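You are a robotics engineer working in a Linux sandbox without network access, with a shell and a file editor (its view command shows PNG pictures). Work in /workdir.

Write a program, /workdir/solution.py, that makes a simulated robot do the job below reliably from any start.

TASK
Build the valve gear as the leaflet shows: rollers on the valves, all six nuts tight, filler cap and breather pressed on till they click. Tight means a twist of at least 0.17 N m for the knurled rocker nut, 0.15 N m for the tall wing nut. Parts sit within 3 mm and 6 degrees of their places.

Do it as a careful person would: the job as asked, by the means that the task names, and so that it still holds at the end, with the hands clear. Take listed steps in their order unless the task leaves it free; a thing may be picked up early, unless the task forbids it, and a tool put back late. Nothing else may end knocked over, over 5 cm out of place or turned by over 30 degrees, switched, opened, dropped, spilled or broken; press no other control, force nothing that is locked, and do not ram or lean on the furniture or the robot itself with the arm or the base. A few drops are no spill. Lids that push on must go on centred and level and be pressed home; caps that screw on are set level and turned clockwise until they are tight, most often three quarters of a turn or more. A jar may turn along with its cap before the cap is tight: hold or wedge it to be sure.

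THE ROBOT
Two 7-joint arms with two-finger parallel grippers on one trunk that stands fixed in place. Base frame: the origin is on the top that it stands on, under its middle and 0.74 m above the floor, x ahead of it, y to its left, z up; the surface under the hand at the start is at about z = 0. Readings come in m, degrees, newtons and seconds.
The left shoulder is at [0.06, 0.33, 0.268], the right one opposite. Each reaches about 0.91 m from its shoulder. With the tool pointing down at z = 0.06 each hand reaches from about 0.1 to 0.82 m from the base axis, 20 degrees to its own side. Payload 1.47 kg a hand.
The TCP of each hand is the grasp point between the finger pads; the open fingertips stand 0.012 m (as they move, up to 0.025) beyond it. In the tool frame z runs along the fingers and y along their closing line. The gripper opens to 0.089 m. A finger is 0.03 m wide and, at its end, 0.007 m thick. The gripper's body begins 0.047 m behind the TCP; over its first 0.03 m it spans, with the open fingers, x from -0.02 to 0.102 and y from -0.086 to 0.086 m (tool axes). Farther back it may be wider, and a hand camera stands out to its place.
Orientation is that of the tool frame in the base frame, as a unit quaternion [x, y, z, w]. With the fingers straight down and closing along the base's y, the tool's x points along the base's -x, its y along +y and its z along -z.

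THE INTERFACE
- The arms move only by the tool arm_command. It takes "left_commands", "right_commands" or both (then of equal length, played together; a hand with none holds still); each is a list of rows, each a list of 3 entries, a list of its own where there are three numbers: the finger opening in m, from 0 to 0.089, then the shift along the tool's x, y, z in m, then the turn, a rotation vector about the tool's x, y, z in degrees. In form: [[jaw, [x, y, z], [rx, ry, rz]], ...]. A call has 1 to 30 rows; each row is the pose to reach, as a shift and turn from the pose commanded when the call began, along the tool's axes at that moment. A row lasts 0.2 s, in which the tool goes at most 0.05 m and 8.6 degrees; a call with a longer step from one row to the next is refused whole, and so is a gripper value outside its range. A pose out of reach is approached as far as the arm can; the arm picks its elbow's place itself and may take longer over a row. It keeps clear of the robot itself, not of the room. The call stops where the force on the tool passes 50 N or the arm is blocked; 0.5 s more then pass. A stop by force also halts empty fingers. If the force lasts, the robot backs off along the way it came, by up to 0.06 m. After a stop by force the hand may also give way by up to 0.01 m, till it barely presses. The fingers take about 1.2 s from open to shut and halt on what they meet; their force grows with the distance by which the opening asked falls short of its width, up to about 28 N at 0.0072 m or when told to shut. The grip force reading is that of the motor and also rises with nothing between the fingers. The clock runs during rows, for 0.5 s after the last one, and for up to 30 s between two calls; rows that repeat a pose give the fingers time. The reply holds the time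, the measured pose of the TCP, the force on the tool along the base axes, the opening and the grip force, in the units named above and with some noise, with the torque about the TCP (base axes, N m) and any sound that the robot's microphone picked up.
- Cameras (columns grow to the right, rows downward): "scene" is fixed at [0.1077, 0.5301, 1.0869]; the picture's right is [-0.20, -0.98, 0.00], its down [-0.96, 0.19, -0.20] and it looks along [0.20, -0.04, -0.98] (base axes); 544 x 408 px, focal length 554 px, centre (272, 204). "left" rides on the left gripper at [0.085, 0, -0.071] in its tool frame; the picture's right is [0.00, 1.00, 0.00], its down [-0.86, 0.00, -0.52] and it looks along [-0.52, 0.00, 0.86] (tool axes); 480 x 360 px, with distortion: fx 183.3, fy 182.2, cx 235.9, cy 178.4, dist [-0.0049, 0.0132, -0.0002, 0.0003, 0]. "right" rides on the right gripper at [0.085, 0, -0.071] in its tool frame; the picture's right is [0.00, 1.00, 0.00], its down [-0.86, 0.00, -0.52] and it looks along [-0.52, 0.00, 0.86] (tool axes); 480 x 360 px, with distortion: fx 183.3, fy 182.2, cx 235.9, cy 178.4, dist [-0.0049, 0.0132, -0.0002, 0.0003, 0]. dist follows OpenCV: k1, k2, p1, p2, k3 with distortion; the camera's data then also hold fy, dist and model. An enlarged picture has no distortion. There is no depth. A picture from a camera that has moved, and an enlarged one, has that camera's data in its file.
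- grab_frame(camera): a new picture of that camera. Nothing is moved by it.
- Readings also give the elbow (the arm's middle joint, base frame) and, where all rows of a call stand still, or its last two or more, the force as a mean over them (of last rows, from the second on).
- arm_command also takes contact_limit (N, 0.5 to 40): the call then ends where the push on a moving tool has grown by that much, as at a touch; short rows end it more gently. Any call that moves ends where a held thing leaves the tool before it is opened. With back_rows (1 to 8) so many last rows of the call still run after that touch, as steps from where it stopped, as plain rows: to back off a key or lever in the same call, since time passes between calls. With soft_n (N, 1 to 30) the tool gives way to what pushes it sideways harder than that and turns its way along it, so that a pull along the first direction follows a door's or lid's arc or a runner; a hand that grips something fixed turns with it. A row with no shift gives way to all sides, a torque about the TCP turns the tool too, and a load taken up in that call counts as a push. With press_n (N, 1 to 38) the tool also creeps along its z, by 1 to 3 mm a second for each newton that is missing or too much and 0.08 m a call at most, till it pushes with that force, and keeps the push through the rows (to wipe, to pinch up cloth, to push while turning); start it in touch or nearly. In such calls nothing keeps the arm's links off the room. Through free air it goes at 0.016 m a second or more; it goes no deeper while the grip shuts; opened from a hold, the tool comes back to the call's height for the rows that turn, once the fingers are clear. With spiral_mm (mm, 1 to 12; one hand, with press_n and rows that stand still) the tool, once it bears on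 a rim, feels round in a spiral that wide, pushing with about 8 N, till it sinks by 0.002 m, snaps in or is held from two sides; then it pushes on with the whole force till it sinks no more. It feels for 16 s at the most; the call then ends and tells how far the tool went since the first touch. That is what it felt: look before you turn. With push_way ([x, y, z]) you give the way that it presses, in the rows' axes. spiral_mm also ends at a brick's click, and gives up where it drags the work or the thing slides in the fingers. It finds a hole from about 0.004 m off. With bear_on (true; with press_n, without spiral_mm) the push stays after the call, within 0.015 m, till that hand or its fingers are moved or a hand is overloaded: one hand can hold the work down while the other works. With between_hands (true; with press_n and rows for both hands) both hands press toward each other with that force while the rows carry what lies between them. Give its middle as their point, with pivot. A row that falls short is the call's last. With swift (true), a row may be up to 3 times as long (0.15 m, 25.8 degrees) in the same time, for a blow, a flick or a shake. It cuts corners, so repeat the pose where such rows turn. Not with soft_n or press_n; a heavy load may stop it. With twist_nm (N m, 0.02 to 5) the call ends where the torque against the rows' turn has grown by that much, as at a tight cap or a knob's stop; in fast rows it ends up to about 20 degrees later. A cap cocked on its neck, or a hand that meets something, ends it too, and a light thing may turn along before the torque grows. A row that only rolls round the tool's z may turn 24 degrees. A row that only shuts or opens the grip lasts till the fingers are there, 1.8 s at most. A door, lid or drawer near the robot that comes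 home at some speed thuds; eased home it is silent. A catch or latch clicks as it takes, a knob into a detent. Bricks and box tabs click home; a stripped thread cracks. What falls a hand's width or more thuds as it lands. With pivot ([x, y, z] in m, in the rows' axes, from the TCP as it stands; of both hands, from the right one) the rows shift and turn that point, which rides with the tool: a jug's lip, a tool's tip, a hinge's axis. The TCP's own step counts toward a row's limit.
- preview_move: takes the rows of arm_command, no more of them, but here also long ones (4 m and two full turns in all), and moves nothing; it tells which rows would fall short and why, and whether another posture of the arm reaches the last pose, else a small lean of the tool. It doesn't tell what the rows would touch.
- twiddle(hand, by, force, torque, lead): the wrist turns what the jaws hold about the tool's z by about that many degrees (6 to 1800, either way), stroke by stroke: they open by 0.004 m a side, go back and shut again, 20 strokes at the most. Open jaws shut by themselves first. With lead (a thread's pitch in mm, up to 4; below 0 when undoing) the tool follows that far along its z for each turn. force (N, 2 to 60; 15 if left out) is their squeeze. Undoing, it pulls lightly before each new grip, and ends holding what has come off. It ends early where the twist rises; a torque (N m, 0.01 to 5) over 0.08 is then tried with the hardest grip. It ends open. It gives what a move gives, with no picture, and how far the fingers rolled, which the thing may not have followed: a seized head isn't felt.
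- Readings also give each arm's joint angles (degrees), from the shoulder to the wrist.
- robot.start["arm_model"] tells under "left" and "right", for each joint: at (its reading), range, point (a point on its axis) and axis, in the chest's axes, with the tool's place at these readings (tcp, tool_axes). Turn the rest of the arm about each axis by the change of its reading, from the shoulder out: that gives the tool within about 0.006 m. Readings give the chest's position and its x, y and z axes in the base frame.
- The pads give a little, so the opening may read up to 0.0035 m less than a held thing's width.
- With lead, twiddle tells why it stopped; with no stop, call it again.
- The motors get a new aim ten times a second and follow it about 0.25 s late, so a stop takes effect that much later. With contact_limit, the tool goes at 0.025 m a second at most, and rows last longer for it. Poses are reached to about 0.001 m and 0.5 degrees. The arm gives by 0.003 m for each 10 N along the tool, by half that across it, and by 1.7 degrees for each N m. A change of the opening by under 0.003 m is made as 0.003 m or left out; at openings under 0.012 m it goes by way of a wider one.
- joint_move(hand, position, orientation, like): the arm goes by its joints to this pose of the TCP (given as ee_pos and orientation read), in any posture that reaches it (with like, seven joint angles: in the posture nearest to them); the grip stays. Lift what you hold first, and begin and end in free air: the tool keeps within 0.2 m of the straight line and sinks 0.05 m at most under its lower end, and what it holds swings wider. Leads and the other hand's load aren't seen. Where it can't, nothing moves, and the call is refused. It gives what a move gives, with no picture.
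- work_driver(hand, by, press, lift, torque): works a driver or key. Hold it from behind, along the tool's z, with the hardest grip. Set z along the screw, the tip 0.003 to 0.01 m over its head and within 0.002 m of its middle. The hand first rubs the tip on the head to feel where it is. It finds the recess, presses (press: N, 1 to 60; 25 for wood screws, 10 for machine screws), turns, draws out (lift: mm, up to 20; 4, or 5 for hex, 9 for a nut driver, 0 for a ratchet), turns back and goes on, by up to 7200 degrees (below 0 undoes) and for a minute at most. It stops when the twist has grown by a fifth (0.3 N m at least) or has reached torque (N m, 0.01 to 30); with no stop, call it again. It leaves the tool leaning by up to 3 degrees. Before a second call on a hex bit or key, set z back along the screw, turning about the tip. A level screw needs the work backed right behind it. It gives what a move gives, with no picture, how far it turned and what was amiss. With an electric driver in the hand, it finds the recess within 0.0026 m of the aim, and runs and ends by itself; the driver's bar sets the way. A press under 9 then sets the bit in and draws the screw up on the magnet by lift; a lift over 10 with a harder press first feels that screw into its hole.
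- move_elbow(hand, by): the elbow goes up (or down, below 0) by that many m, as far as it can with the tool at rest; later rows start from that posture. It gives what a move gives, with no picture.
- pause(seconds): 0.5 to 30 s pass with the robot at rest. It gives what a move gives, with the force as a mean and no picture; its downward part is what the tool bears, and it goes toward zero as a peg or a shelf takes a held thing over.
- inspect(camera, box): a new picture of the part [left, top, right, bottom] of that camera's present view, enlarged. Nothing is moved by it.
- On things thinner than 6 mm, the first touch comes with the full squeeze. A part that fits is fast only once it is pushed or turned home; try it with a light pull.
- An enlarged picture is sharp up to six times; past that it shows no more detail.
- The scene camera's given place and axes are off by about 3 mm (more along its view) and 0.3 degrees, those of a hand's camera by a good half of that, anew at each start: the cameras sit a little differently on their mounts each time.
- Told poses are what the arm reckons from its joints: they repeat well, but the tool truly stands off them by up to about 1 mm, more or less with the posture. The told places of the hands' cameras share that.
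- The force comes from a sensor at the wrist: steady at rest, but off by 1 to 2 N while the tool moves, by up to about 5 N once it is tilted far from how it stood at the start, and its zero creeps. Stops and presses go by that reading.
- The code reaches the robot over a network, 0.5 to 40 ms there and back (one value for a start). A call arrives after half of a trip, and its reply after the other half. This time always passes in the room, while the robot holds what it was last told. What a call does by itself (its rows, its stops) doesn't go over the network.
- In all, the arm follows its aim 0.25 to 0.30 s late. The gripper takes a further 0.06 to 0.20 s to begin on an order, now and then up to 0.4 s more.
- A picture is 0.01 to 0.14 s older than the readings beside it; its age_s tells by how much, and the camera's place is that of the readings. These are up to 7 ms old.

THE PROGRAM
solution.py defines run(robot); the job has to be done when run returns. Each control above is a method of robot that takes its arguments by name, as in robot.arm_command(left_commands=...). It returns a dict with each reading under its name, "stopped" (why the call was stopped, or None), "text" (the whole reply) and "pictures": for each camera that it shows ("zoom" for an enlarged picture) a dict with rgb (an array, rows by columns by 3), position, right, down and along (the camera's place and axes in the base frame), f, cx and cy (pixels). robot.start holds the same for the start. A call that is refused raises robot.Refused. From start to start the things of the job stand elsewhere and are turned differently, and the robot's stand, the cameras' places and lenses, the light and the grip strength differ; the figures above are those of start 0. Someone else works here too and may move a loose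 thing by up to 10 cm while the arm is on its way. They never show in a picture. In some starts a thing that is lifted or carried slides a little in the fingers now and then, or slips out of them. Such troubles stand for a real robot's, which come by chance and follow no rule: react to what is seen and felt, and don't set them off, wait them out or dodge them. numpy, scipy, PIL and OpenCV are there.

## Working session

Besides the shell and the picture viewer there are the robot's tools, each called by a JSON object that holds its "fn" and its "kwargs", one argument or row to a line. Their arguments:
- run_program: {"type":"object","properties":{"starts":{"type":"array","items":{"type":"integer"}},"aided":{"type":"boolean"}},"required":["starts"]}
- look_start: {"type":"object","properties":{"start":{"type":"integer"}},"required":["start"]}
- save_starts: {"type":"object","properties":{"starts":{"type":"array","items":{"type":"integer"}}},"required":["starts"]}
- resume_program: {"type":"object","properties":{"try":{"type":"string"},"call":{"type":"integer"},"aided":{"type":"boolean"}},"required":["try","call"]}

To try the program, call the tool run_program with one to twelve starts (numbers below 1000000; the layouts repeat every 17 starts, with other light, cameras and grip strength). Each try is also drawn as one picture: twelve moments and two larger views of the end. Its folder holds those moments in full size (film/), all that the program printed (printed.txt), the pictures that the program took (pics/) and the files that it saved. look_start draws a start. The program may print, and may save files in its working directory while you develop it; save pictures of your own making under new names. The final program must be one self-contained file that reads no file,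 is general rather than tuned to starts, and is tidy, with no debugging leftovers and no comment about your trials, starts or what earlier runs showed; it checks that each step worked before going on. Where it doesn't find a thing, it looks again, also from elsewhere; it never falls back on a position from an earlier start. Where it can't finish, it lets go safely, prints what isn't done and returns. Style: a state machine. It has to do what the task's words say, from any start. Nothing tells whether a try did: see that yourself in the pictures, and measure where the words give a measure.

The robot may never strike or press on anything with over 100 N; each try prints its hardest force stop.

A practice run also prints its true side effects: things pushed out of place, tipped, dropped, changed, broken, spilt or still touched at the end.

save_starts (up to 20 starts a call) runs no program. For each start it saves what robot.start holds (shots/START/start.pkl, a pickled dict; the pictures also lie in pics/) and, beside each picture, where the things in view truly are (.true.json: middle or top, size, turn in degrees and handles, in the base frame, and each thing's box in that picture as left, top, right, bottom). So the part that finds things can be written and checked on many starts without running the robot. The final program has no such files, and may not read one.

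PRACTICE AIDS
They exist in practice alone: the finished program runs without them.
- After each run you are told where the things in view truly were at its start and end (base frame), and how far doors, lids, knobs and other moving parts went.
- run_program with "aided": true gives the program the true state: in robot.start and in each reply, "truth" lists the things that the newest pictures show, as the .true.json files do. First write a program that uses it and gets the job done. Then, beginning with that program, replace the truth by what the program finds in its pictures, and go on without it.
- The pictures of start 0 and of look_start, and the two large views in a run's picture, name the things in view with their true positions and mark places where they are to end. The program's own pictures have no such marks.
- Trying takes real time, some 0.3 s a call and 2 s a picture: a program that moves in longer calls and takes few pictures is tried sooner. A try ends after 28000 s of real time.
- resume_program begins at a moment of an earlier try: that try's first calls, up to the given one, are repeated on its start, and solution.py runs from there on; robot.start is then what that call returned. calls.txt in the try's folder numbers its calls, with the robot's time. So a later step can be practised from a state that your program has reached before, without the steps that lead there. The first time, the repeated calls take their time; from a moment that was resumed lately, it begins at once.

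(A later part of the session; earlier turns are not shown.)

{"fn": "run_program", "kwargs": {
  "starts": [18,19,20,21,22,23,24,25,26,28,30,33],
  "aided": true
}}

```text
start 18: the program ran to its end; ended at 143 s after 257 calls; force stops 0; side effects: none; picture: runs/013_start18/film.png
truly, at the start (base frame, m): pushrod middle [0.326, 0.231, 0.039], turned -90.0 degrees; rocker arm middle [0.295, 0.718, 0.01], turned -92.0 degrees; pushrod middle [0.326, 0.191, 0.039], turned -90.0 degrees; rocker arm middle [0.117, 0.477, 0.01], turned -42.0 degrees; pushrod middle [0.326, 0.151, 0.039], turned -90.0 degrees; rocker arm middle [0.273, 0.643, 0.014], turned -26.0 degrees; pushrod middle [0.326, 0.111, 0.039], turned -90.0 degrees; rocker arm middle [0.145, 0.717, 0.01], turned -107.0 degrees; pushrod guide middle [0.135, 0.243, 0.005], turned -96.0 degrees; pushrod guide middle [0.386, 0.439, 0.005], turned 122.0 degrees; cork gasket middle [0.424, 0.613, 0.01], turned -84.0 degrees; clear rocker cover middle [0.448, 0.2, 0.043], turned -87.0 degrees; knurled rocker nut middle [0.054, 0.604, 0.008], turned -79.0 degrees; knurled rocker nut middle [0.419, 0.356, 0.008], turned -93.0 degrees; knurled rocker nut middle [0.164, 0.309, 0.008], turned 62.0 degrees; knurled rocker nut middle [0.183, 0.398, 0.008], turned -103.0 degrees
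truly, at the end (base frame, m): pushrod middle [0.326, 0.231, 0.039], turned -90.0 degrees; rocker arm middle [0.295, 0.718, 0.01], turned -92.0 degrees; pushrod middle [0.326, 0.191, 0.039], turned -90.0 degrees; rocker arm middle [0.117, 0.477, 0.01], turned -42.0 degrees; pushrod middle [0.326, 0.151, 0.039], turned -90.0 degrees; rocker arm middle [0.273, 0.643, 0.014], turned -26.0 degrees; pushrod middle [0.326, 0.111, 0.039], turned -90.0 degrees; rocker arm middle [0.145, 0.717, 0.01], turned -107.0 degrees; pushrod guide middle [0.135, 0.243, 0.005], turned -96.0 degrees; pushrod guide middle [0.386, 0.439, 0.005], turned 122.0 degrees; cork gasket middle [0.424, 0.613, 0.01], turned -84.0 degrees; clear rocker cover middle [0.448, 0.2, 0.043], turned -87.0 degrees; knurled rocker nut middle [0.054, 0.604, 0.008], turned -79.0 degrees; knurled rocker nut middle [0.419, 0.356, 0.008], turned -93.0 degrees; knurled rocker nut middle [0.164, 0.309, 0.008], turned 62.0 degrees; knurled rocker nut middle [0.183, 0.398, 0.008], turned -103.0 degrees

start 19: the program ran to its end; ended at 141 s after 92 calls; force stops 0; side effects: none; picture: runs/013_start19/film.png
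truly, at the start (base frame, m): pushrod middle [0.276, -0.119, 0.039], turned -90.0 degrees; rocker arm middle [0.277, 0.358, 0.01], turned -94.0 degrees; pushrod middle [0.276, -0.159, 0.039], turned -90.0 degrees; rocker arm middle [0.17, 0.225, 0.013], turned -75.0 degrees; pushrod middle [0.276, -0.199, 0.039], turned -90.0 degrees; rocker arm middle [0.129, -0.033, 0.01], turned -75.0 degrees; pushrod middle [0.276, -0.239, 0.039], turned -90.0 degrees; rocker arm middle [0.098, 0.131, 0.01], turned -65.0 degrees; pushrod guide middle [0.364, 0.035, 0.005], turned 7.0 degrees; pushrod guide middle [0.475, -0.232, 0.005], turned 86.0 degrees; cork gasket middle [0.4, 0.228, 0.014], turned -90.0 degrees; clear rocker cover middle [0.352, -0.117, 0.043], turned 94.0 degrees; knurled rocker nut middle [0.385, 0.079, 0.008], turned -38.0 degrees; knurled rocker nut middle [0.175, 0.277, 0.012], turned 60.0 degrees; knurled rocker nut middle [0.167, 0.335, 0.008], turned -95.0 degrees; tall wing nut middle [0.204, -0.124, 0.062], turned -90.0 degrees
truly, at the end (base frame, m): pushrod middle [0.276, -0.119, 0.039], turned -90.0 degrees; rocker arm middle [0.277, 0.358, 0.01], turned -94.0 degrees; pushrod middle [0.276, -0.159, 0.039], turned -90.0 degrees; rocker arm middle [0.17, 0.225, 0.013], turned -75.0 degrees; pushrod middle [0.276, -0.199, 0.039], turned -90.0 degrees; rocker arm middle [0.129, -0.033, 0.01], turned -75.0 degrees; pushrod middle [0.276, -0.239, 0.039], turned -90.0 degrees; rocker arm middle [0.098, 0.131, 0.01], turned -65.0 degrees; pushrod guide middle [0.364, 0.035, 0.005], turned 7.0 degrees; pushrod guide middle [0.475, -0.232, 0.005], turned 86.0 degrees; cork gasket middle [0.4, 0.228, 0.014], turned -90.0 degrees; clear rocker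 cover middle [0.352, -0.117, 0.043], turned 94.0 degrees; knurled rocker nut middle [0.385, 0.079, 0.008], turned -38.0 degrees; knurled rocker nut middle [0.175, 0.277, 0.012], turned 60.0 degrees; knurled rocker nut middle [0.017, 0.099, 0.008], turned 54.0 degrees; knurled rocker nut middle [0.167, 0.335, 0.008], turned -95.0 degrees

start 20: the program ran to its end; ended at 173 s after 115 calls; force stops 0; side effects: none; picture: runs/013_start20/film.png
truly, at the start (base frame, m): pushrod middle [0.326, 0.33, 0.039], turned -90.0 degrees; rocker arm middle [0.281, 0.738, 0.017], turned -81.0 degrees; pushrod middle [0.326, 0.29, 0.039], turned -90.0 degrees; rocker arm middle [0.127, 0.668, 0.01], turned 58.0 degrees; pushrod middle [0.326, 0.25, 0.039], turned -90.0 degrees; rocker arm middle [0.343, 0.618, 0.013], turned -108.0 degrees; pushrod middle [0.326, 0.21, 0.039], turned -90.0 degrees; rocker arm middle [0.156, 0.764, 0.01], turned 42.0 degrees; pushrod guide middle [0.38, 0.499, 0.005], turned -157.0 degrees; pushrod guide middle [0.473, 0.514, 0.005], turned -66.0 degrees; cork gasket middle [0.45, 0.677, 0.014], turned -90.0 degrees; clear rocker cover middle [0.431, 0.335, 0.043], turned -82.0 degrees; knurled rocker nut middle [0.368, 0.549, 0.008], turned -126.0 degrees; knurled rocker nut middle [0.075, 0.567, 0.008], turned -60.0 degrees; knurled rocker nut middle [0.173, 0.511, 0.008], turned -45.0 degrees; knurled rocker nut middle [0.402, 0.815, 0.008], turned -80.0 degrees
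truly, at the end (base frame, m): pushrod middle [0.326, 0.33, 0.039], turned -90.0 degrees; rocker arm middle [0.281, 0.738, 0.017], turned -81.0 degrees; pushrod middle [0.326, 0.29, 0.039], turned -90.0 degrees; rocker arm middle [0.127, 0.668, 0.01], turned 58.0 degrees; pushrod middle [0.326, 0.25, 0.039], turned -90.0 degrees; rocker arm middle [0.343, 0.618, 0.013], turned -108.0 degrees; pushrod middle [0.326, 0.21, 0.039], turned -90.0 degrees; rocker arm middle [0.156, 0.764, 0.01], turned 42.0 degrees; pushrod guide middle [0.38, 0.499, 0.005], turned -157.0 degrees; pushrod guide middle [0.473, 0.514, 0.005], turned -66.0 degrees; cork gasket middle [0.45, 0.677, 0.014], turned -90.0 degrees; clear rocker cover middle [0.431, 0.335, 0.043], turned -82.0 degrees; knurled rocker nut middle [0.368, 0.549, 0.008], turned -126.0 degrees; knurled rocker nut middle [0.075, 0.567, 0.008], turned -60.0 degrees; knurled rocker nut middle [0.173, 0.511, 0.008], turned -45.0 degrees; knurled rocker nut middle [0.402, 0.815, 0.008], turned -80.0 degrees

start 21: the program ran to its end; ended at 134 s after 92 calls; force stops 0; side effects: none; picture: runs/013_start21/film.png
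truly, at the start (base frame, m): pushrod middle [0.276, 0.28, 0.039], turned -90.0 degrees; rocker arm middle [0.113, 0.696, 0.01], turned 74.0 degrees; pushrod middle [0.276, 0.24, 0.039], turned -90.0 degrees; rocker arm middle [0.191, 0.761, 0.01], turned 86.0 degrees; pushrod middle [0.276, 0.2, 0.039], turned -90.0 degrees; rocker arm middle [0.411, 0.417, 0.011], turned -110.0 degrees; pushrod middle [0.276, 0.16, 0.039], turned -90.0 degrees; rocker arm middle [0.068, 0.502, 0.01], turned 109.0 degrees; pushrod guide middle [0.359, 0.441, 0.005], turned -116.0 degrees; pushrod guide middle [0.437, 0.42, 0.005], turned -117.0 degrees; cork gasket middle [0.392, 0.575, 0.01], turned 79.0 degrees; clear rocker cover middle [0.412, 0.253, 0.043], turned -90.0 degrees; knurled rocker nut middle [0.33, 0.725, 0.011], turned 90.0 degrees; knurled rocker nut middle [0.125, 0.401, 0.008], turned -99.0 degrees; knurled rocker nut middle [0.302, 0.442, 0.008], turned 173.0 degrees; knurled rocker nut middle [0.049, 0.591, 0.008], turned 157.0 degrees
truly, at the end (base frame, m): pushrod middle [0.276, 0.28, 0.039], turned -90.0 degrees; rocker arm middle [0.113, 0.696, 0.01], turned 74.0 degrees; pushrod middle [0.276, 0.24, 0.039], turned -90.0 degrees; rocker arm middle [0.191, 0.761, 0.01], turned 86.0 degrees; pushrod middle [0.276, 0.2, 0.039], turned -90.0 degrees; rocker arm middle [0.411, 0.417, 0.011], turned -110.0 degrees; pushrod middle [0.276, 0.16, 0.039], turned -90.0 degrees; rocker arm middle [0.068, 0.502, 0.01], turned 109.0 degrees; pushrod guide middle [0.359, 0.441, 0.005], turned -116.0 degrees; pushrod guide middle [0.437, 0.42, 0.005], turned -117.0 degrees; cork gasket middle [0.392, 0.575, 0.01], turned 79.0 degrees; clear rocker cover middle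 [0.412, 0.253, 0.043], turned -90.0 degrees; knurled rocker nut middle [0.33, 0.725, 0.011], turned 90.0 degrees; knurled rocker nut middle [0.125, 0.401, 0.008], turned -99.0 degrees; knurled rocker nut middle [0.302, 0.442, 0.008], turned 173.0 degrees; knurled rocker nut middle [0.049, 0.591, 0.008], turned 157.0 degrees

start 22: the program ran to its end; ended at 184 s after 105 calls; force stops 0; side effects: none; picture: runs/013_start22/film.png
truly, at the start (base frame, m): pushrod middle [0.326, 0.03, 0.039], turned -90.0 degrees; rocker arm middle [0.224, 0.223, 0.013], turned -19.0 degrees; pushrod middle [0.326, -0.01, 0.039], turned -90.0 degrees; rocker arm middle [0.328, 0.435, 0.018], turned -90.0 degrees; pushrod middle [0.326, -0.05, 0.039], turned -90.0 degrees; rocker arm middle [0.116, 0.237, 0.01], turned -57.0 degrees; pushrod middle [0.326, -0.09, 0.039], turned -90.0 degrees; rocker arm middle [0.089, 0.123, 0.01], turned -34.0 degrees; pushrod guide middle [0.461, 0.208, 0.005], turned -2.0 degrees; pushrod guide middle [0.375, 0.238, 0.005], turned 175.0 degrees; cork gasket middle [0.45, 0.377, 0.014], turned -90.0 degrees; clear rocker cover middle [0.439, 0.035, 0.043], turned -91.0 degrees; knurled rocker nut middle [0.276, 0.384, 0.012], turned 23.0 degrees; knurled rocker nut middle [0.366, 0.186, 0.008], turned 67.0 degrees; knurled rocker nut middle [0.181, 0.378, 0.008], turned 175.0 degrees; tall wing nut middle [0.254, 0.025, 0.062], turned -90.0 degrees
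truly, at the end (base frame, m): pushrod middle [0.326, 0.03, 0.039], turned -90.0 degrees; rocker arm middle [0.224, 0.223, 0.013], turned -19.0 degrees; pushrod middle [0.326, -0.01, 0.039], turned -90.0 degrees; rocker arm middle [0.328, 0.435, 0.018], turned -90.0 degrees; pushrod middle [0.326, -0.05, 0.039], turned -90.0 degrees; rocker arm middle [0.116, 0.237, 0.01], turned -57.0 degrees; pushrod middle [0.326, -0.09, 0.039], turned -90.0 degrees; rocker arm middle [0.089, 0.123, 0.01], turned -34.0 degrees; pushrod guide middle [0.461, 0.208, 0.005], turned -2.0 degrees; pushrod guide middle [0.375, 0.238, 0.005], turned 175.0 degrees; cork gasket middle [0.45, 0.377, 0.014], turned -90.0 degrees; clear rocker cover middle [0.439, 0.035, 0.043], turned -91.0 degrees; knurled rocker nut middle [0.276, 0.384, 0.012], turned 23.0 degrees; knurled rocker nut middle [0.366, 0.186, 0.008], turned 67.0 degrees; knurled rocker nut middle [0.148, 0.486, 0.008], turned -113.0 degrees; knurled rocker nut middle [0.181, 0.378, 0.008], turned 175.0 degrees

start 23: the program ran to its end; ended at 138 s after 87 calls; force stops 0; side effects: none; picture: runs/013_start23/film.png
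truly, at the start (base frame, m): pushrod middle [0.326, 0.23, 0.039], turned -90.0 degrees; rocker arm middle [0.35, 0.696, 0.013], turned -179.0 degrees; pushrod middle [0.326, 0.19, 0.039], turned -90.0 degrees; rocker arm middle [0.155, 0.692, 0.01], turned -39.0 degrees; pushrod middle [0.326, 0.15, 0.039], turned -90.0 degrees; rocker arm middle [0.134, 0.527, 0.01], turned -136.0 degrees; pushrod middle [0.326, 0.11, 0.039], turned -90.0 degrees; rocker arm middle [0.266, 0.531, 0.012], turned 79.0 degrees; pushrod guide middle [0.187, 0.305, 0.005], turned 141.0 degrees; pushrod guide middle [0.491, 0.419, 0.005], turned 56.0 degrees; cork gasket middle [0.45, 0.577, 0.014], turned -90.0 degrees; clear rocker cover middle [0.426, 0.177, 0.043], turned -76.0 degrees; knurled rocker nut middle [0.333, 0.523, 0.008], turned -83.0 degrees; knurled rocker nut middle [0.141, 0.629, 0.008], turned -49.0 degrees; knurled rocker nut middle [0.267, 0.586, 0.012], turned -87.0 degrees; knurled rocker nut middle [0.365, 0.478, 0.008], turned 90.0 degrees
truly, at the end (base frame, m): pushrod middle [0.326, 0.23, 0.039], turned -90.0 degrees; rocker arm middle [0.35, 0.696, 0.013], turned -179.0 degrees; pushrod middle [0.326, 0.19, 0.039], turned -90.0 degrees; rocker arm middle [0.155, 0.692, 0.01], turned -39.0 degrees; pushrod middle [0.326, 0.15, 0.039], turned -90.0 degrees; rocker arm middle [0.134, 0.527, 0.01], turned -136.0 degrees; pushrod middle [0.326, 0.11, 0.039], turned -90.0 degrees; rocker arm middle [0.266, 0.531, 0.012], turned 79.0 degrees; pushrod guide middle [0.187, 0.305, 0.005], turned 141.0 degrees; pushrod guide middle [0.491, 0.419, 0.005], turned 56.0 degrees; cork gasket middle [0.45, 0.577, 0.014], turned -90.0 degrees; clear rocker cover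 middle [0.426, 0.177, 0.043], turned -76.0 degrees; knurled rocker nut middle [0.333, 0.523, 0.008], turned -83.0 degrees; knurled rocker nut middle [0.141, 0.629, 0.008], turned -49.0 degrees; knurled rocker nut middle [0.267, 0.586, 0.012], turned -87.0 degrees; knurled rocker nut middle [0.365, 0.478, 0.008], turned 90.0 degrees

start 24: the program ran to its end; ended at 141 s after 94 calls; force stops 0; side effects: none; picture: runs/013_start24/film.png
truly, at the start (base frame, m): pushrod middle [0.326, 0.231, 0.039], turned -90.0 degrees; rocker arm middle [0.363, 0.573, 0.014], turned 149.0 degrees; pushrod middle [0.326, 0.191, 0.039], turned -90.0 degrees; rocker arm middle [0.274, 0.596, 0.016], turned -89.0 degrees; pushrod middle [0.326, 0.151, 0.039], turned -90.0 degrees; rocker arm middle [0.454, 0.352, 0.01], turned -107.0 degrees; pushrod middle [0.326, 0.111, 0.039], turned -90.0 degrees; rocker arm middle [0.461, 0.425, 0.01], turned -41.0 degrees; pushrod guide middle [0.383, 0.422, 0.005], turned -10.0 degrees; pushrod guide middle [0.143, 0.459, 0.005], turned 151.0 degrees; cork gasket middle [0.45, 0.578, 0.014], turned -90.0 degrees; clear rocker cover middle [0.409, 0.203, 0.043], turned -95.0 degrees; knurled rocker nut middle [0.153, 0.643, 0.008], turned -180.0 degrees; knurled rocker nut middle [0.242, 0.663, 0.012], turned 14.0 degrees; knurled rocker nut middle [0.177, 0.525, 0.008], turned 34.0 degrees; knurled rocker nut middle [0.161, 0.366, 0.008], turned -149.0 degrees
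truly, at the end (base frame, m): pushrod middle [0.326, 0.231, 0.039], turned -90.0 degrees; rocker arm middle [0.363, 0.573, 0.014], turned 149.0 degrees; pushrod middle [0.326, 0.191, 0.039], turned -90.0 degrees; rocker arm middle [0.274, 0.596, 0.016], turned -89.0 degrees; pushrod middle [0.326, 0.151, 0.039], turned -90.0 degrees; rocker arm middle [0.454, 0.352, 0.01], turned -107.0 degrees; pushrod middle [0.326, 0.111, 0.039], turned -90.0 degrees; rocker arm middle [0.461, 0.425, 0.01], turned -41.0 degrees; pushrod guide middle [0.383, 0.422, 0.005], turned -10.0 degrees; pushrod guide middle [0.143, 0.459, 0.005], turned 151.0 degrees; cork gasket middle [0.45, 0.578, 0.014], turned -90.0 degrees; clear rocker cover middle [0.409, 0.203, 0.043], turned -95.0 degrees; knurled rocker nut middle [0.153, 0.643, 0.008], turned -180.0 degrees; knurled rocker nut middle [0.242, 0.663, 0.012], turned 14.0 degrees; knurled rocker nut middle [0.177, 0.525, 0.008], turned 34.0 degrees; knurled rocker nut middle [0.161, 0.366, 0.008], turned -149.0 degrees

start 25: the program ran to its end; ended at 125 s after 86 calls; force stops 0; side effects: none; picture: runs/013_start25/film.png
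truly, at the start (base frame, m): pushrod middle [0.326, 0.13, 0.039], turned -90.0 degrees; rocker arm middle [0.37, 0.624, 0.01], turned 89.0 degrees; pushrod middle [0.326, 0.09, 0.039], turned -90.0 degrees; rocker arm middle [0.183, 0.346, 0.01], turned -42.0 degrees; pushrod middle [0.326, 0.05, 0.039], turned -90.0 degrees; rocker arm middle [0.328, 0.495, 0.018], turned -90.0 degrees; pushrod middle [0.326, 0.01, 0.039], turned -90.0 degrees; rocker arm middle [0.306, 0.425, 0.014], turned -161.0 degrees; pushrod guide middle [0.366, 0.345, 0.005], turned -103.0 degrees; pushrod guide middle [0.154, 0.262, 0.005], turned -167.0 degrees; cork gasket middle [0.45, 0.477, 0.014], turned -90.0 degrees; clear rocker cover middle [0.451, 0.097, 0.043], turned -88.0 degrees; knurled rocker nut middle [0.164, 0.625, 0.008], turned -113.0 degrees; knurled rocker nut middle [0.13, 0.505, 0.008], turned -136.0 degrees; knurled rocker nut middle [0.364, 0.555, 0.012], turned -117.0 degrees; knurled rocker nut middle [0.07, 0.418, 0.008], turned 21.0 degrees
truly, at the end (base frame, m): pushrod middle [0.326, 0.13, 0.039], turned -90.0 degrees; rocker arm middle [0.37, 0.624, 0.01], turned 89.0 degrees; pushrod middle [0.326, 0.09, 0.039], turned -90.0 degrees; rocker arm middle [0.183, 0.346, 0.01], turned -42.0 degrees; pushrod middle [0.326, 0.05, 0.039], turned -90.0 degrees; rocker arm middle [0.328, 0.495, 0.018], turned -90.0 degrees; pushrod middle [0.326, 0.01, 0.039], turned -90.0 degrees; rocker arm middle [0.306, 0.425, 0.014], turned -161.0 degrees; pushrod guide middle [0.366, 0.345, 0.005], turned -103.0 degrees; pushrod guide middle [0.154, 0.262, 0.005], turned -167.0 degrees; cork gasket middle [0.45, 0.477, 0.014], turned -90.0 degrees; clear rocker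 cover middle [0.451, 0.097, 0.043], turned -88.0 degrees; knurled rocker nut middle [0.164, 0.625, 0.008], turned -113.0 degrees; knurled rocker nut middle [0.13, 0.505, 0.008], turned -136.0 degrees; knurled rocker nut middle [0.364, 0.555, 0.012], turned -117.0 degrees; knurled rocker nut middle [0.07, 0.418, 0.008], turned 21.0 degrees

start 26: the program ran to its end; ended at 151 s after 101 calls; force stops 0; side effects: none; picture: runs/013_start26/film.png
truly, at the start (base frame, m): pushrod middle [0.276, 0.38, 0.039], turned -90.0 degrees; rocker arm middle [0.054, 0.762, 0.01], turned -14.0 degrees; pushrod middle [0.276, 0.34, 0.039], turned -90.0 degrees; rocker arm middle [0.23, 0.805, 0.015], turned 101.0 degrees; pushrod middle [0.276, 0.3, 0.039], turned -90.0 degrees; rocker arm middle [0.326, 0.491, 0.01], turned -18.0 degrees; pushrod middle [0.276, 0.26, 0.039], turned -90.0 degrees; rocker arm middle [0.161, 0.558, 0.01], turned -79.0 degrees; pushrod guide middle [0.325, 0.618, 0.005], turned 107.0 degrees; pushrod guide middle [0.402, 0.518, 0.005], turned 26.0 degrees; cork gasket middle [0.4, 0.727, 0.014], turned -90.0 degrees; clear rocker cover middle [0.383, 0.328, 0.043], turned -81.0 degrees; knurled rocker nut middle [0.041, 0.59, 0.008], turned -139.0 degrees; knurled rocker nut middle [0.093, 0.567, 0.008], turned 57.0 degrees; knurled rocker nut middle [0.269, 0.668, 0.01], turned 170.0 degrees; knurled rocker nut middle [0.149, 0.865, 0.008], turned 79.0 degrees
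truly, at the end (base frame, m): pushrod middle [0.276, 0.38, 0.039], turned -90.0 degrees; rocker arm middle [0.054, 0.762, 0.01], turned -14.0 degrees; pushrod middle [0.276, 0.34, 0.039], turned -90.0 degrees; rocker arm middle [0.23, 0.805, 0.015], turned 101.0 degrees; pushrod middle [0.276, 0.3, 0.039], turned -90.0 degrees; rocker arm middle [0.326, 0.491, 0.01], turned -18.0 degrees; pushrod middle [0.276, 0.26, 0.039], turned -90.0 degrees; rocker arm middle [0.161, 0.558, 0.01], turned -79.0 degrees; pushrod guide middle [0.325, 0.618, 0.005], turned 107.0 degrees; pushrod guide middle [0.402, 0.518, 0.005], turned 26.0 degrees; cork gasket middle [0.4, 0.727, 0.014], turned -90.0 degrees; clear rocker cover middle [0.383, 0.328, 0.043], turned -81.0 degrees; knurled rocker nut middle [0.041, 0.59, 0.008], turned -139.0 degrees; knurled rocker nut middle [0.093, 0.567, 0.008], turned 57.0 degrees; knurled rocker nut middle [0.269, 0.668, 0.01], turned 170.0 degrees; knurled rocker nut middle [0.149, 0.865, 0.008], turned 79.0 degrees

start 28: the program ran to its end; ended at 154 s after 95 calls; force stops 0; side effects: none; picture: runs/013_start28/film.png
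truly, at the start (base frame, m): pushrod middle [0.276, 0.18, 0.039], turned -90.0 degrees; rocker arm middle [0.389, 0.664, 0.01], turned 106.0 degrees; pushrod middle [0.276, 0.14, 0.039], turned -90.0 degrees; rocker arm middle [0.162, 0.42, 0.01], turned 78.0 degrees; pushrod middle [0.276, 0.1, 0.039], turned -90.0 degrees; rocker arm middle [0.105, 0.525, 0.01], turned 71.0 degrees; pushrod middle [0.276, 0.06, 0.039], turned -90.0 degrees; rocker arm middle [0.3, 0.472, 0.01], turned 72.0 degrees; pushrod guide middle [0.398, 0.36, 0.005], turned 134.0 degrees; pushrod guide middle [0.316, 0.292, 0.005], turned -118.0 degrees; cork gasket middle [0.4, 0.527, 0.014], turned -90.0 degrees; clear rocker cover middle [0.4, 0.167, 0.043], turned -90.0 degrees; knurled rocker nut middle [0.501, 0.586, 0.008], turned 155.0 degrees; knurled rocker nut middle [0.323, 0.525, 0.009], turned 123.0 degrees; knurled rocker nut middle [0.134, 0.646, 0.008], turned -132.0 degrees; knurled rocker nut middle [0.082, 0.459, 0.008], turned -81.0 degrees
truly, at the end (base frame, m): pushrod middle [0.276, 0.18, 0.039], turned -90.0 degrees; rocker arm middle [0.389, 0.664, 0.01], turned 106.0 degrees; pushrod middle [0.276, 0.14, 0.039], turned -90.0 degrees; rocker arm middle [0.162, 0.42, 0.01], turned 78.0 degrees; pushrod middle [0.276, 0.1, 0.039], turned -90.0 degrees; rocker arm middle [0.105, 0.525, 0.01], turned 71.0 degrees; pushrod middle [0.276, 0.06, 0.039], turned -90.0 degrees; rocker arm middle [0.3, 0.472, 0.01], turned 72.0 degrees; pushrod guide middle [0.398, 0.36, 0.005], turned 134.0 degrees; pushrod guide middle [0.316, 0.292, 0.005], turned -118.0 degrees; cork gasket middle [0.4, 0.527, 0.014], turned -90.0 degrees; clear rocker cover middle [0.4, 0.167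, 0.043], turned -90.0 degrees; knurled rocker nut middle [0.501, 0.586, 0.008], turned 155.0 degrees; knurled rocker nut middle [0.323, 0.525, 0.009], turned 123.0 degrees; knurled rocker nut middle [0.134, 0.646, 0.008], turned -132.0 degrees; knurled rocker nut middle [0.082, 0.459, 0.008], turned -81.0 degrees

start 30: the program ran to its end; ended at 162 s after 108 calls; force stops 0; side effects: none; picture: runs/013_start30/film.png
truly, at the start (base frame, m): pushrod middle [0.326, 0.33, 0.039], turned -90.0 degrees; rocker arm middle [0.463, 0.796, 0.012], turned -94.0 degrees; pushrod middle [0.326, 0.29, 0.039], turned -90.0 degrees; rocker arm middle [0.084, 0.521, 0.01], turned 40.0 degrees; pushrod middle [0.326, 0.25, 0.039], turned -90.0 degrees; rocker arm middle [0.133, 0.447, 0.01], turned -124.0 degrees; pushrod middle [0.326, 0.21, 0.039], turned -90.0 degrees; rocker arm middle [0.181, 0.805, 0.01], turned -120.0 degrees; pushrod guide middle [0.453, 0.459, 0.005], turned -56.0 degrees; pushrod guide middle [0.499, 0.494, 0.005], turned -90.0 degrees; cork gasket middle [0.442, 0.654, 0.014], turned -87.0 degrees; clear rocker cover middle [0.444, 0.283, 0.043], turned -86.0 degrees; knurled rocker nut middle [0.383, 0.485, 0.008], turned 132.0 degrees; knurled rocker nut middle [0.113, 0.678, 0.008], turned -174.0 degrees; knurled rocker nut middle [0.122, 0.743, 0.008], turned -52.0 degrees; knurled rocker nut middle [0.357, 0.813, 0.008], turned 30.0 degrees
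truly, at the end (base frame, m): pushrod middle [0.326, 0.33, 0.039], turned -90.0 degrees; rocker arm middle [0.463, 0.796, 0.012], turned -94.0 degrees; pushrod middle [0.326, 0.29, 0.039], turned -90.0 degrees; rocker arm middle [0.084, 0.521, 0.01], turned 40.0 degrees; pushrod middle [0.326, 0.25, 0.039], turned -90.0 degrees; rocker arm middle [0.133, 0.447, 0.01], turned -124.0 degrees; pushrod middle [0.326, 0.21, 0.039], turned -90.0 degrees; rocker arm middle [0.181, 0.805, 0.01], turned -120.0 degrees; pushrod guide middle [0.453, 0.459, 0.005], turned -56.0 degrees; pushrod guide middle [0.499, 0.494, 0.005], turned -90.0 degrees; cork gasket middle [0.442, 0.654, 0.014], turned -87.0 degrees; clear rocker cover middle [0.444, 0.283, 0.043], turned -86.0 degrees; knurled rocker nut middle [0.383, 0.485, 0.008], turned 132.0 degrees; knurled rocker nut middle [0.113, 0.678, 0.008], turned -174.0 degrees; knurled rocker nut middle [0.122, 0.743, 0.008], turned -52.0 degrees; knurled rocker nut middle [0.357, 0.813, 0.008], turned 30.0 degrees

start 33: the program ran to its end; ended at 161 s after 99 calls; force stops 0; side effects: none; picture: runs/013_start33/film.png
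truly, at the start (base frame, m): pushrod middle [0.326, 0.03, 0.039], turned -90.0 degrees; rocker arm middle [0.211, 0.411, 0.01], turned -6.0 degrees; pushrod middle [0.326, -0.01, 0.039], turned -90.0 degrees; pushrod middle [0.326, -0.05, 0.039], turned -90.0 degrees; rocker arm middle [0.194, 0.158, 0.01], turned -138.0 degrees; pushrod middle [0.326, -0.09, 0.039], turned -90.0 degrees; rocker arm middle [0.13, 0.423, 0.01], turned -166.0 degrees; pushrod guide middle [0.455, 0.211, 0.005], turned -111.0 degrees; pushrod guide middle [0.382, 0.179, 0.005], turned -153.0 degrees; cork gasket middle [0.45, 0.377, 0.014], turned -90.0 degrees; clear rocker cover middle [0.414, 0.028, 0.043], turned -82.0 degrees; knurled rocker nut middle [0.37, 0.394, 0.009], turned -104.0 degrees; knurled rocker nut middle [0.21, 0.228, 0.011], turned 89.0 degrees; knurled rocker nut middle [0.179, 0.252, 0.008], turned -3.0 degrees; knurled rocker nut middle [0.403, 0.234, 0.008], turned 180.0 degrees; tall wing nut middle [0.254, 0.025, 0.062], turned -90.0 degrees
truly, at the end (base frame, m): pushrod middle [0.326, 0.03, 0.039], turned -90.0 degrees; rocker arm middle [0.211, 0.411, 0.01], turned -6.0 degrees; pushrod middle [0.326, -0.01, 0.039], turned -90.0 degrees; rocker arm middle [0.183, 0.506, 0.01], turned -70.0 degrees; pushrod middle [0.326, -0.05, 0.039], turned -90.0 degrees; rocker arm middle [0.194, 0.158, 0.01], turned -138.0 degrees; pushrod middle [0.326, -0.09, 0.039], turned -90.0 degrees; rocker arm middle [0.13, 0.423, 0.01], turned -166.0 degrees; pushrod guide middle [0.455, 0.211, 0.005], turned -111.0 degrees; pushrod guide middle [0.382, 0.179, 0.005], turned -153.0 degrees; cork gasket middle [0.45, 0.377, 0.014], turned -90.0 degrees; clear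 rocker cover middle [0.414, 0.028, 0.043], turned -82.0 degrees; knurled rocker nut middle [0.37, 0.394, 0.009], turned -104.0 degrees; knurled rocker nut middle [0.21, 0.228, 0.011], turned 89.0 degrees; knurled rocker nut middle [0.179, 0.252, 0.008], turned -3.0 degrees; knurled rocker nut middle [0.403, 0.234, 0.008], turned 180.0 degrees
```

```bash
cd /workdir; for s in 18 21 25; do grep wall runs/013_start$s/log.txt | tr '\n' ' '; echo; done; grep probe runs/013_start18/log.txt; grep -h -v -e '^wall' -e '^head' -e '^close' -e '^[0-9]' -e probe runs/013_start*/log.txt | cut -c1-200 | sort | uniq -c; grep -h close runs/013_start*/log.txt | cut -d'[' -f1 | sort | uniq -c
```

```text
wall 1798177860.4131033 wall 1798177996.424567 141.3 12.040381474 
wall 1798177883.162403 wall 1798177983.0253568 134.2 8.211906258 
wall 1798177857.570884 wall 1798177950.0679686 124.6 7.890297234 
probe 0.035 0.09 0  1.1:no  2.1:no  3.9:no  8.8:no
probe 0.035 0.09 30  1.1:no  1.8:no  3.8:no  8.8:no
probe 0.035 0.09 60  2.2:no  3.0:no  3.7:no  8.8:no
probe 0.035 0.09 90  5.1:no  4.9:no  6.0:no  8.8:no
probe 0.035 0.11 0  0.0:ok  1.2:ok  1.1:ok  4.6:no
probe 0.035 0.11 30  0.0:no  1.0:ok  1.7:ot  4.6:no
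probe 0.035 0.11 60  0.5:no  1.5:no  1.4:no  4.6:no
probe 0.035 0.11 90  2.3:no  2.3:no  2.8:no  4.6:no
probe 0.035 0.13 0  0.0:ok  0.3:ok  1.0:ok  1.8:ot
probe 0.035 0.13 30  0.0:ok  0.5:ok  1.1:ok  1.8:ot
probe 0.035 0.13 60  0.0:ok  0.7:ok  0.4:ot  1.8:no
probe 0.035 0.13 90  0.7:no  0.7:no  0.8:no  1.8:no
probe 0.035 0.15 0  0.0:ok  0.1:ok  1.1:ok  0.5:ot
probe 0.035 0.15 30  0.0:ok  0.1:ok  0.8:ok  0.5:ot
probe 0.035 0.15 60  0.0:ok  0.7:ok  0.3:ok  0.5:ot
probe 0.035 0.15 90  0.4:ok  0.3:ok  0.2:no  0.5:no
probe 0.035 0.17 0  0.0:ok  0.0:ok  1.1:ok  0.6:ot
probe 0.035 0.17 30  0.0:ok  0.0:ok  0.5:ok  0.6:ot
probe 0.035 0.17 60  0.0:ok  0.2:ok  0.2:ok  0.6:ot
probe 0.035 0.17 90  0.2:ok  0.2:ok  0.2:ok  0.6:ot
probe 0.089 0.09 0  1.1:ok  2.1:ok  3.9:no  8.8:no
probe 0.089 0.09 30  1.1:no  1.8:no  3.8:no  8.8:no
probe 0.089 0.09 60  2.2:no  3.0:no  3.7:no  8.8:no
probe 0.089 0.09 90  5.1:no  4.9:no  6.0:no  8.8:no
probe 0.089 0.11 0  0.0:ok  1.2:ok  1.1:ok  4.6:no
probe 0.089 0.11 30  0.0:no  1.0:no  1.7:no  4.6:no
probe 0.089 0.11 60  0.5:no  1.5:no  1.4:no  4.6:no
probe 0.089 0.11 90  2.3:no  2.3:no  2.8:no  4.6:no
probe 0.089 0.13 0  0.0:ok  0.3:ok  1.0:ok  1.8:ot
probe 0.089 0.13 30  0.0:ok  0.5:ok  1.1:ok  1.8:ot
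probe 0.089 0.13 60  0.0:no  0.7:no  0.4:no  1.8:no
probe 0.089 0.13 90  0.7:no  0.7:no  0.8:no  1.8:no
probe 0.089 0.15 0  0.0:ok  0.1:ok  1.1:ok  0.5:ot
probe 0.089 0.15 30  0.0:ok  0.1:ok  0.8:ok  0.5:ot
probe 0.089 0.15 60  0.0:ok  0.7:ok  0.3:ok  0.5:ot
probe 0.089 0.15 90  0.4:no  0.3:no  0.2:no  0.5:no
probe 0.089 0.17 0  0.0:ok  0.0:ok  1.1:ok  0.6:ot
probe 0.089 0.17 30  0.0:ok  0.0:ok  0.5:ok  0.6:ot
probe 0.089 0.17 60  0.0:ok  0.2:ok  0.2:ok  0.6:ot
probe 0.089 0.17 90  0.2:ok  0.2:ok  0.2:ok  0.6:ot
      1 knurled rocker nut the camera cannot be brought there
     14 view failed joint_move was refused: it found no way there; nothing moved
      1 view failed no clear way leads there
     12 close clear rocker cover 
     12 close cork gasket 
     12 close holder 
     48 close knurled rocker nut 
     24 close pushrod guide 
     48 close rocker arm 
      6 close tray 
      6 close wing 
```

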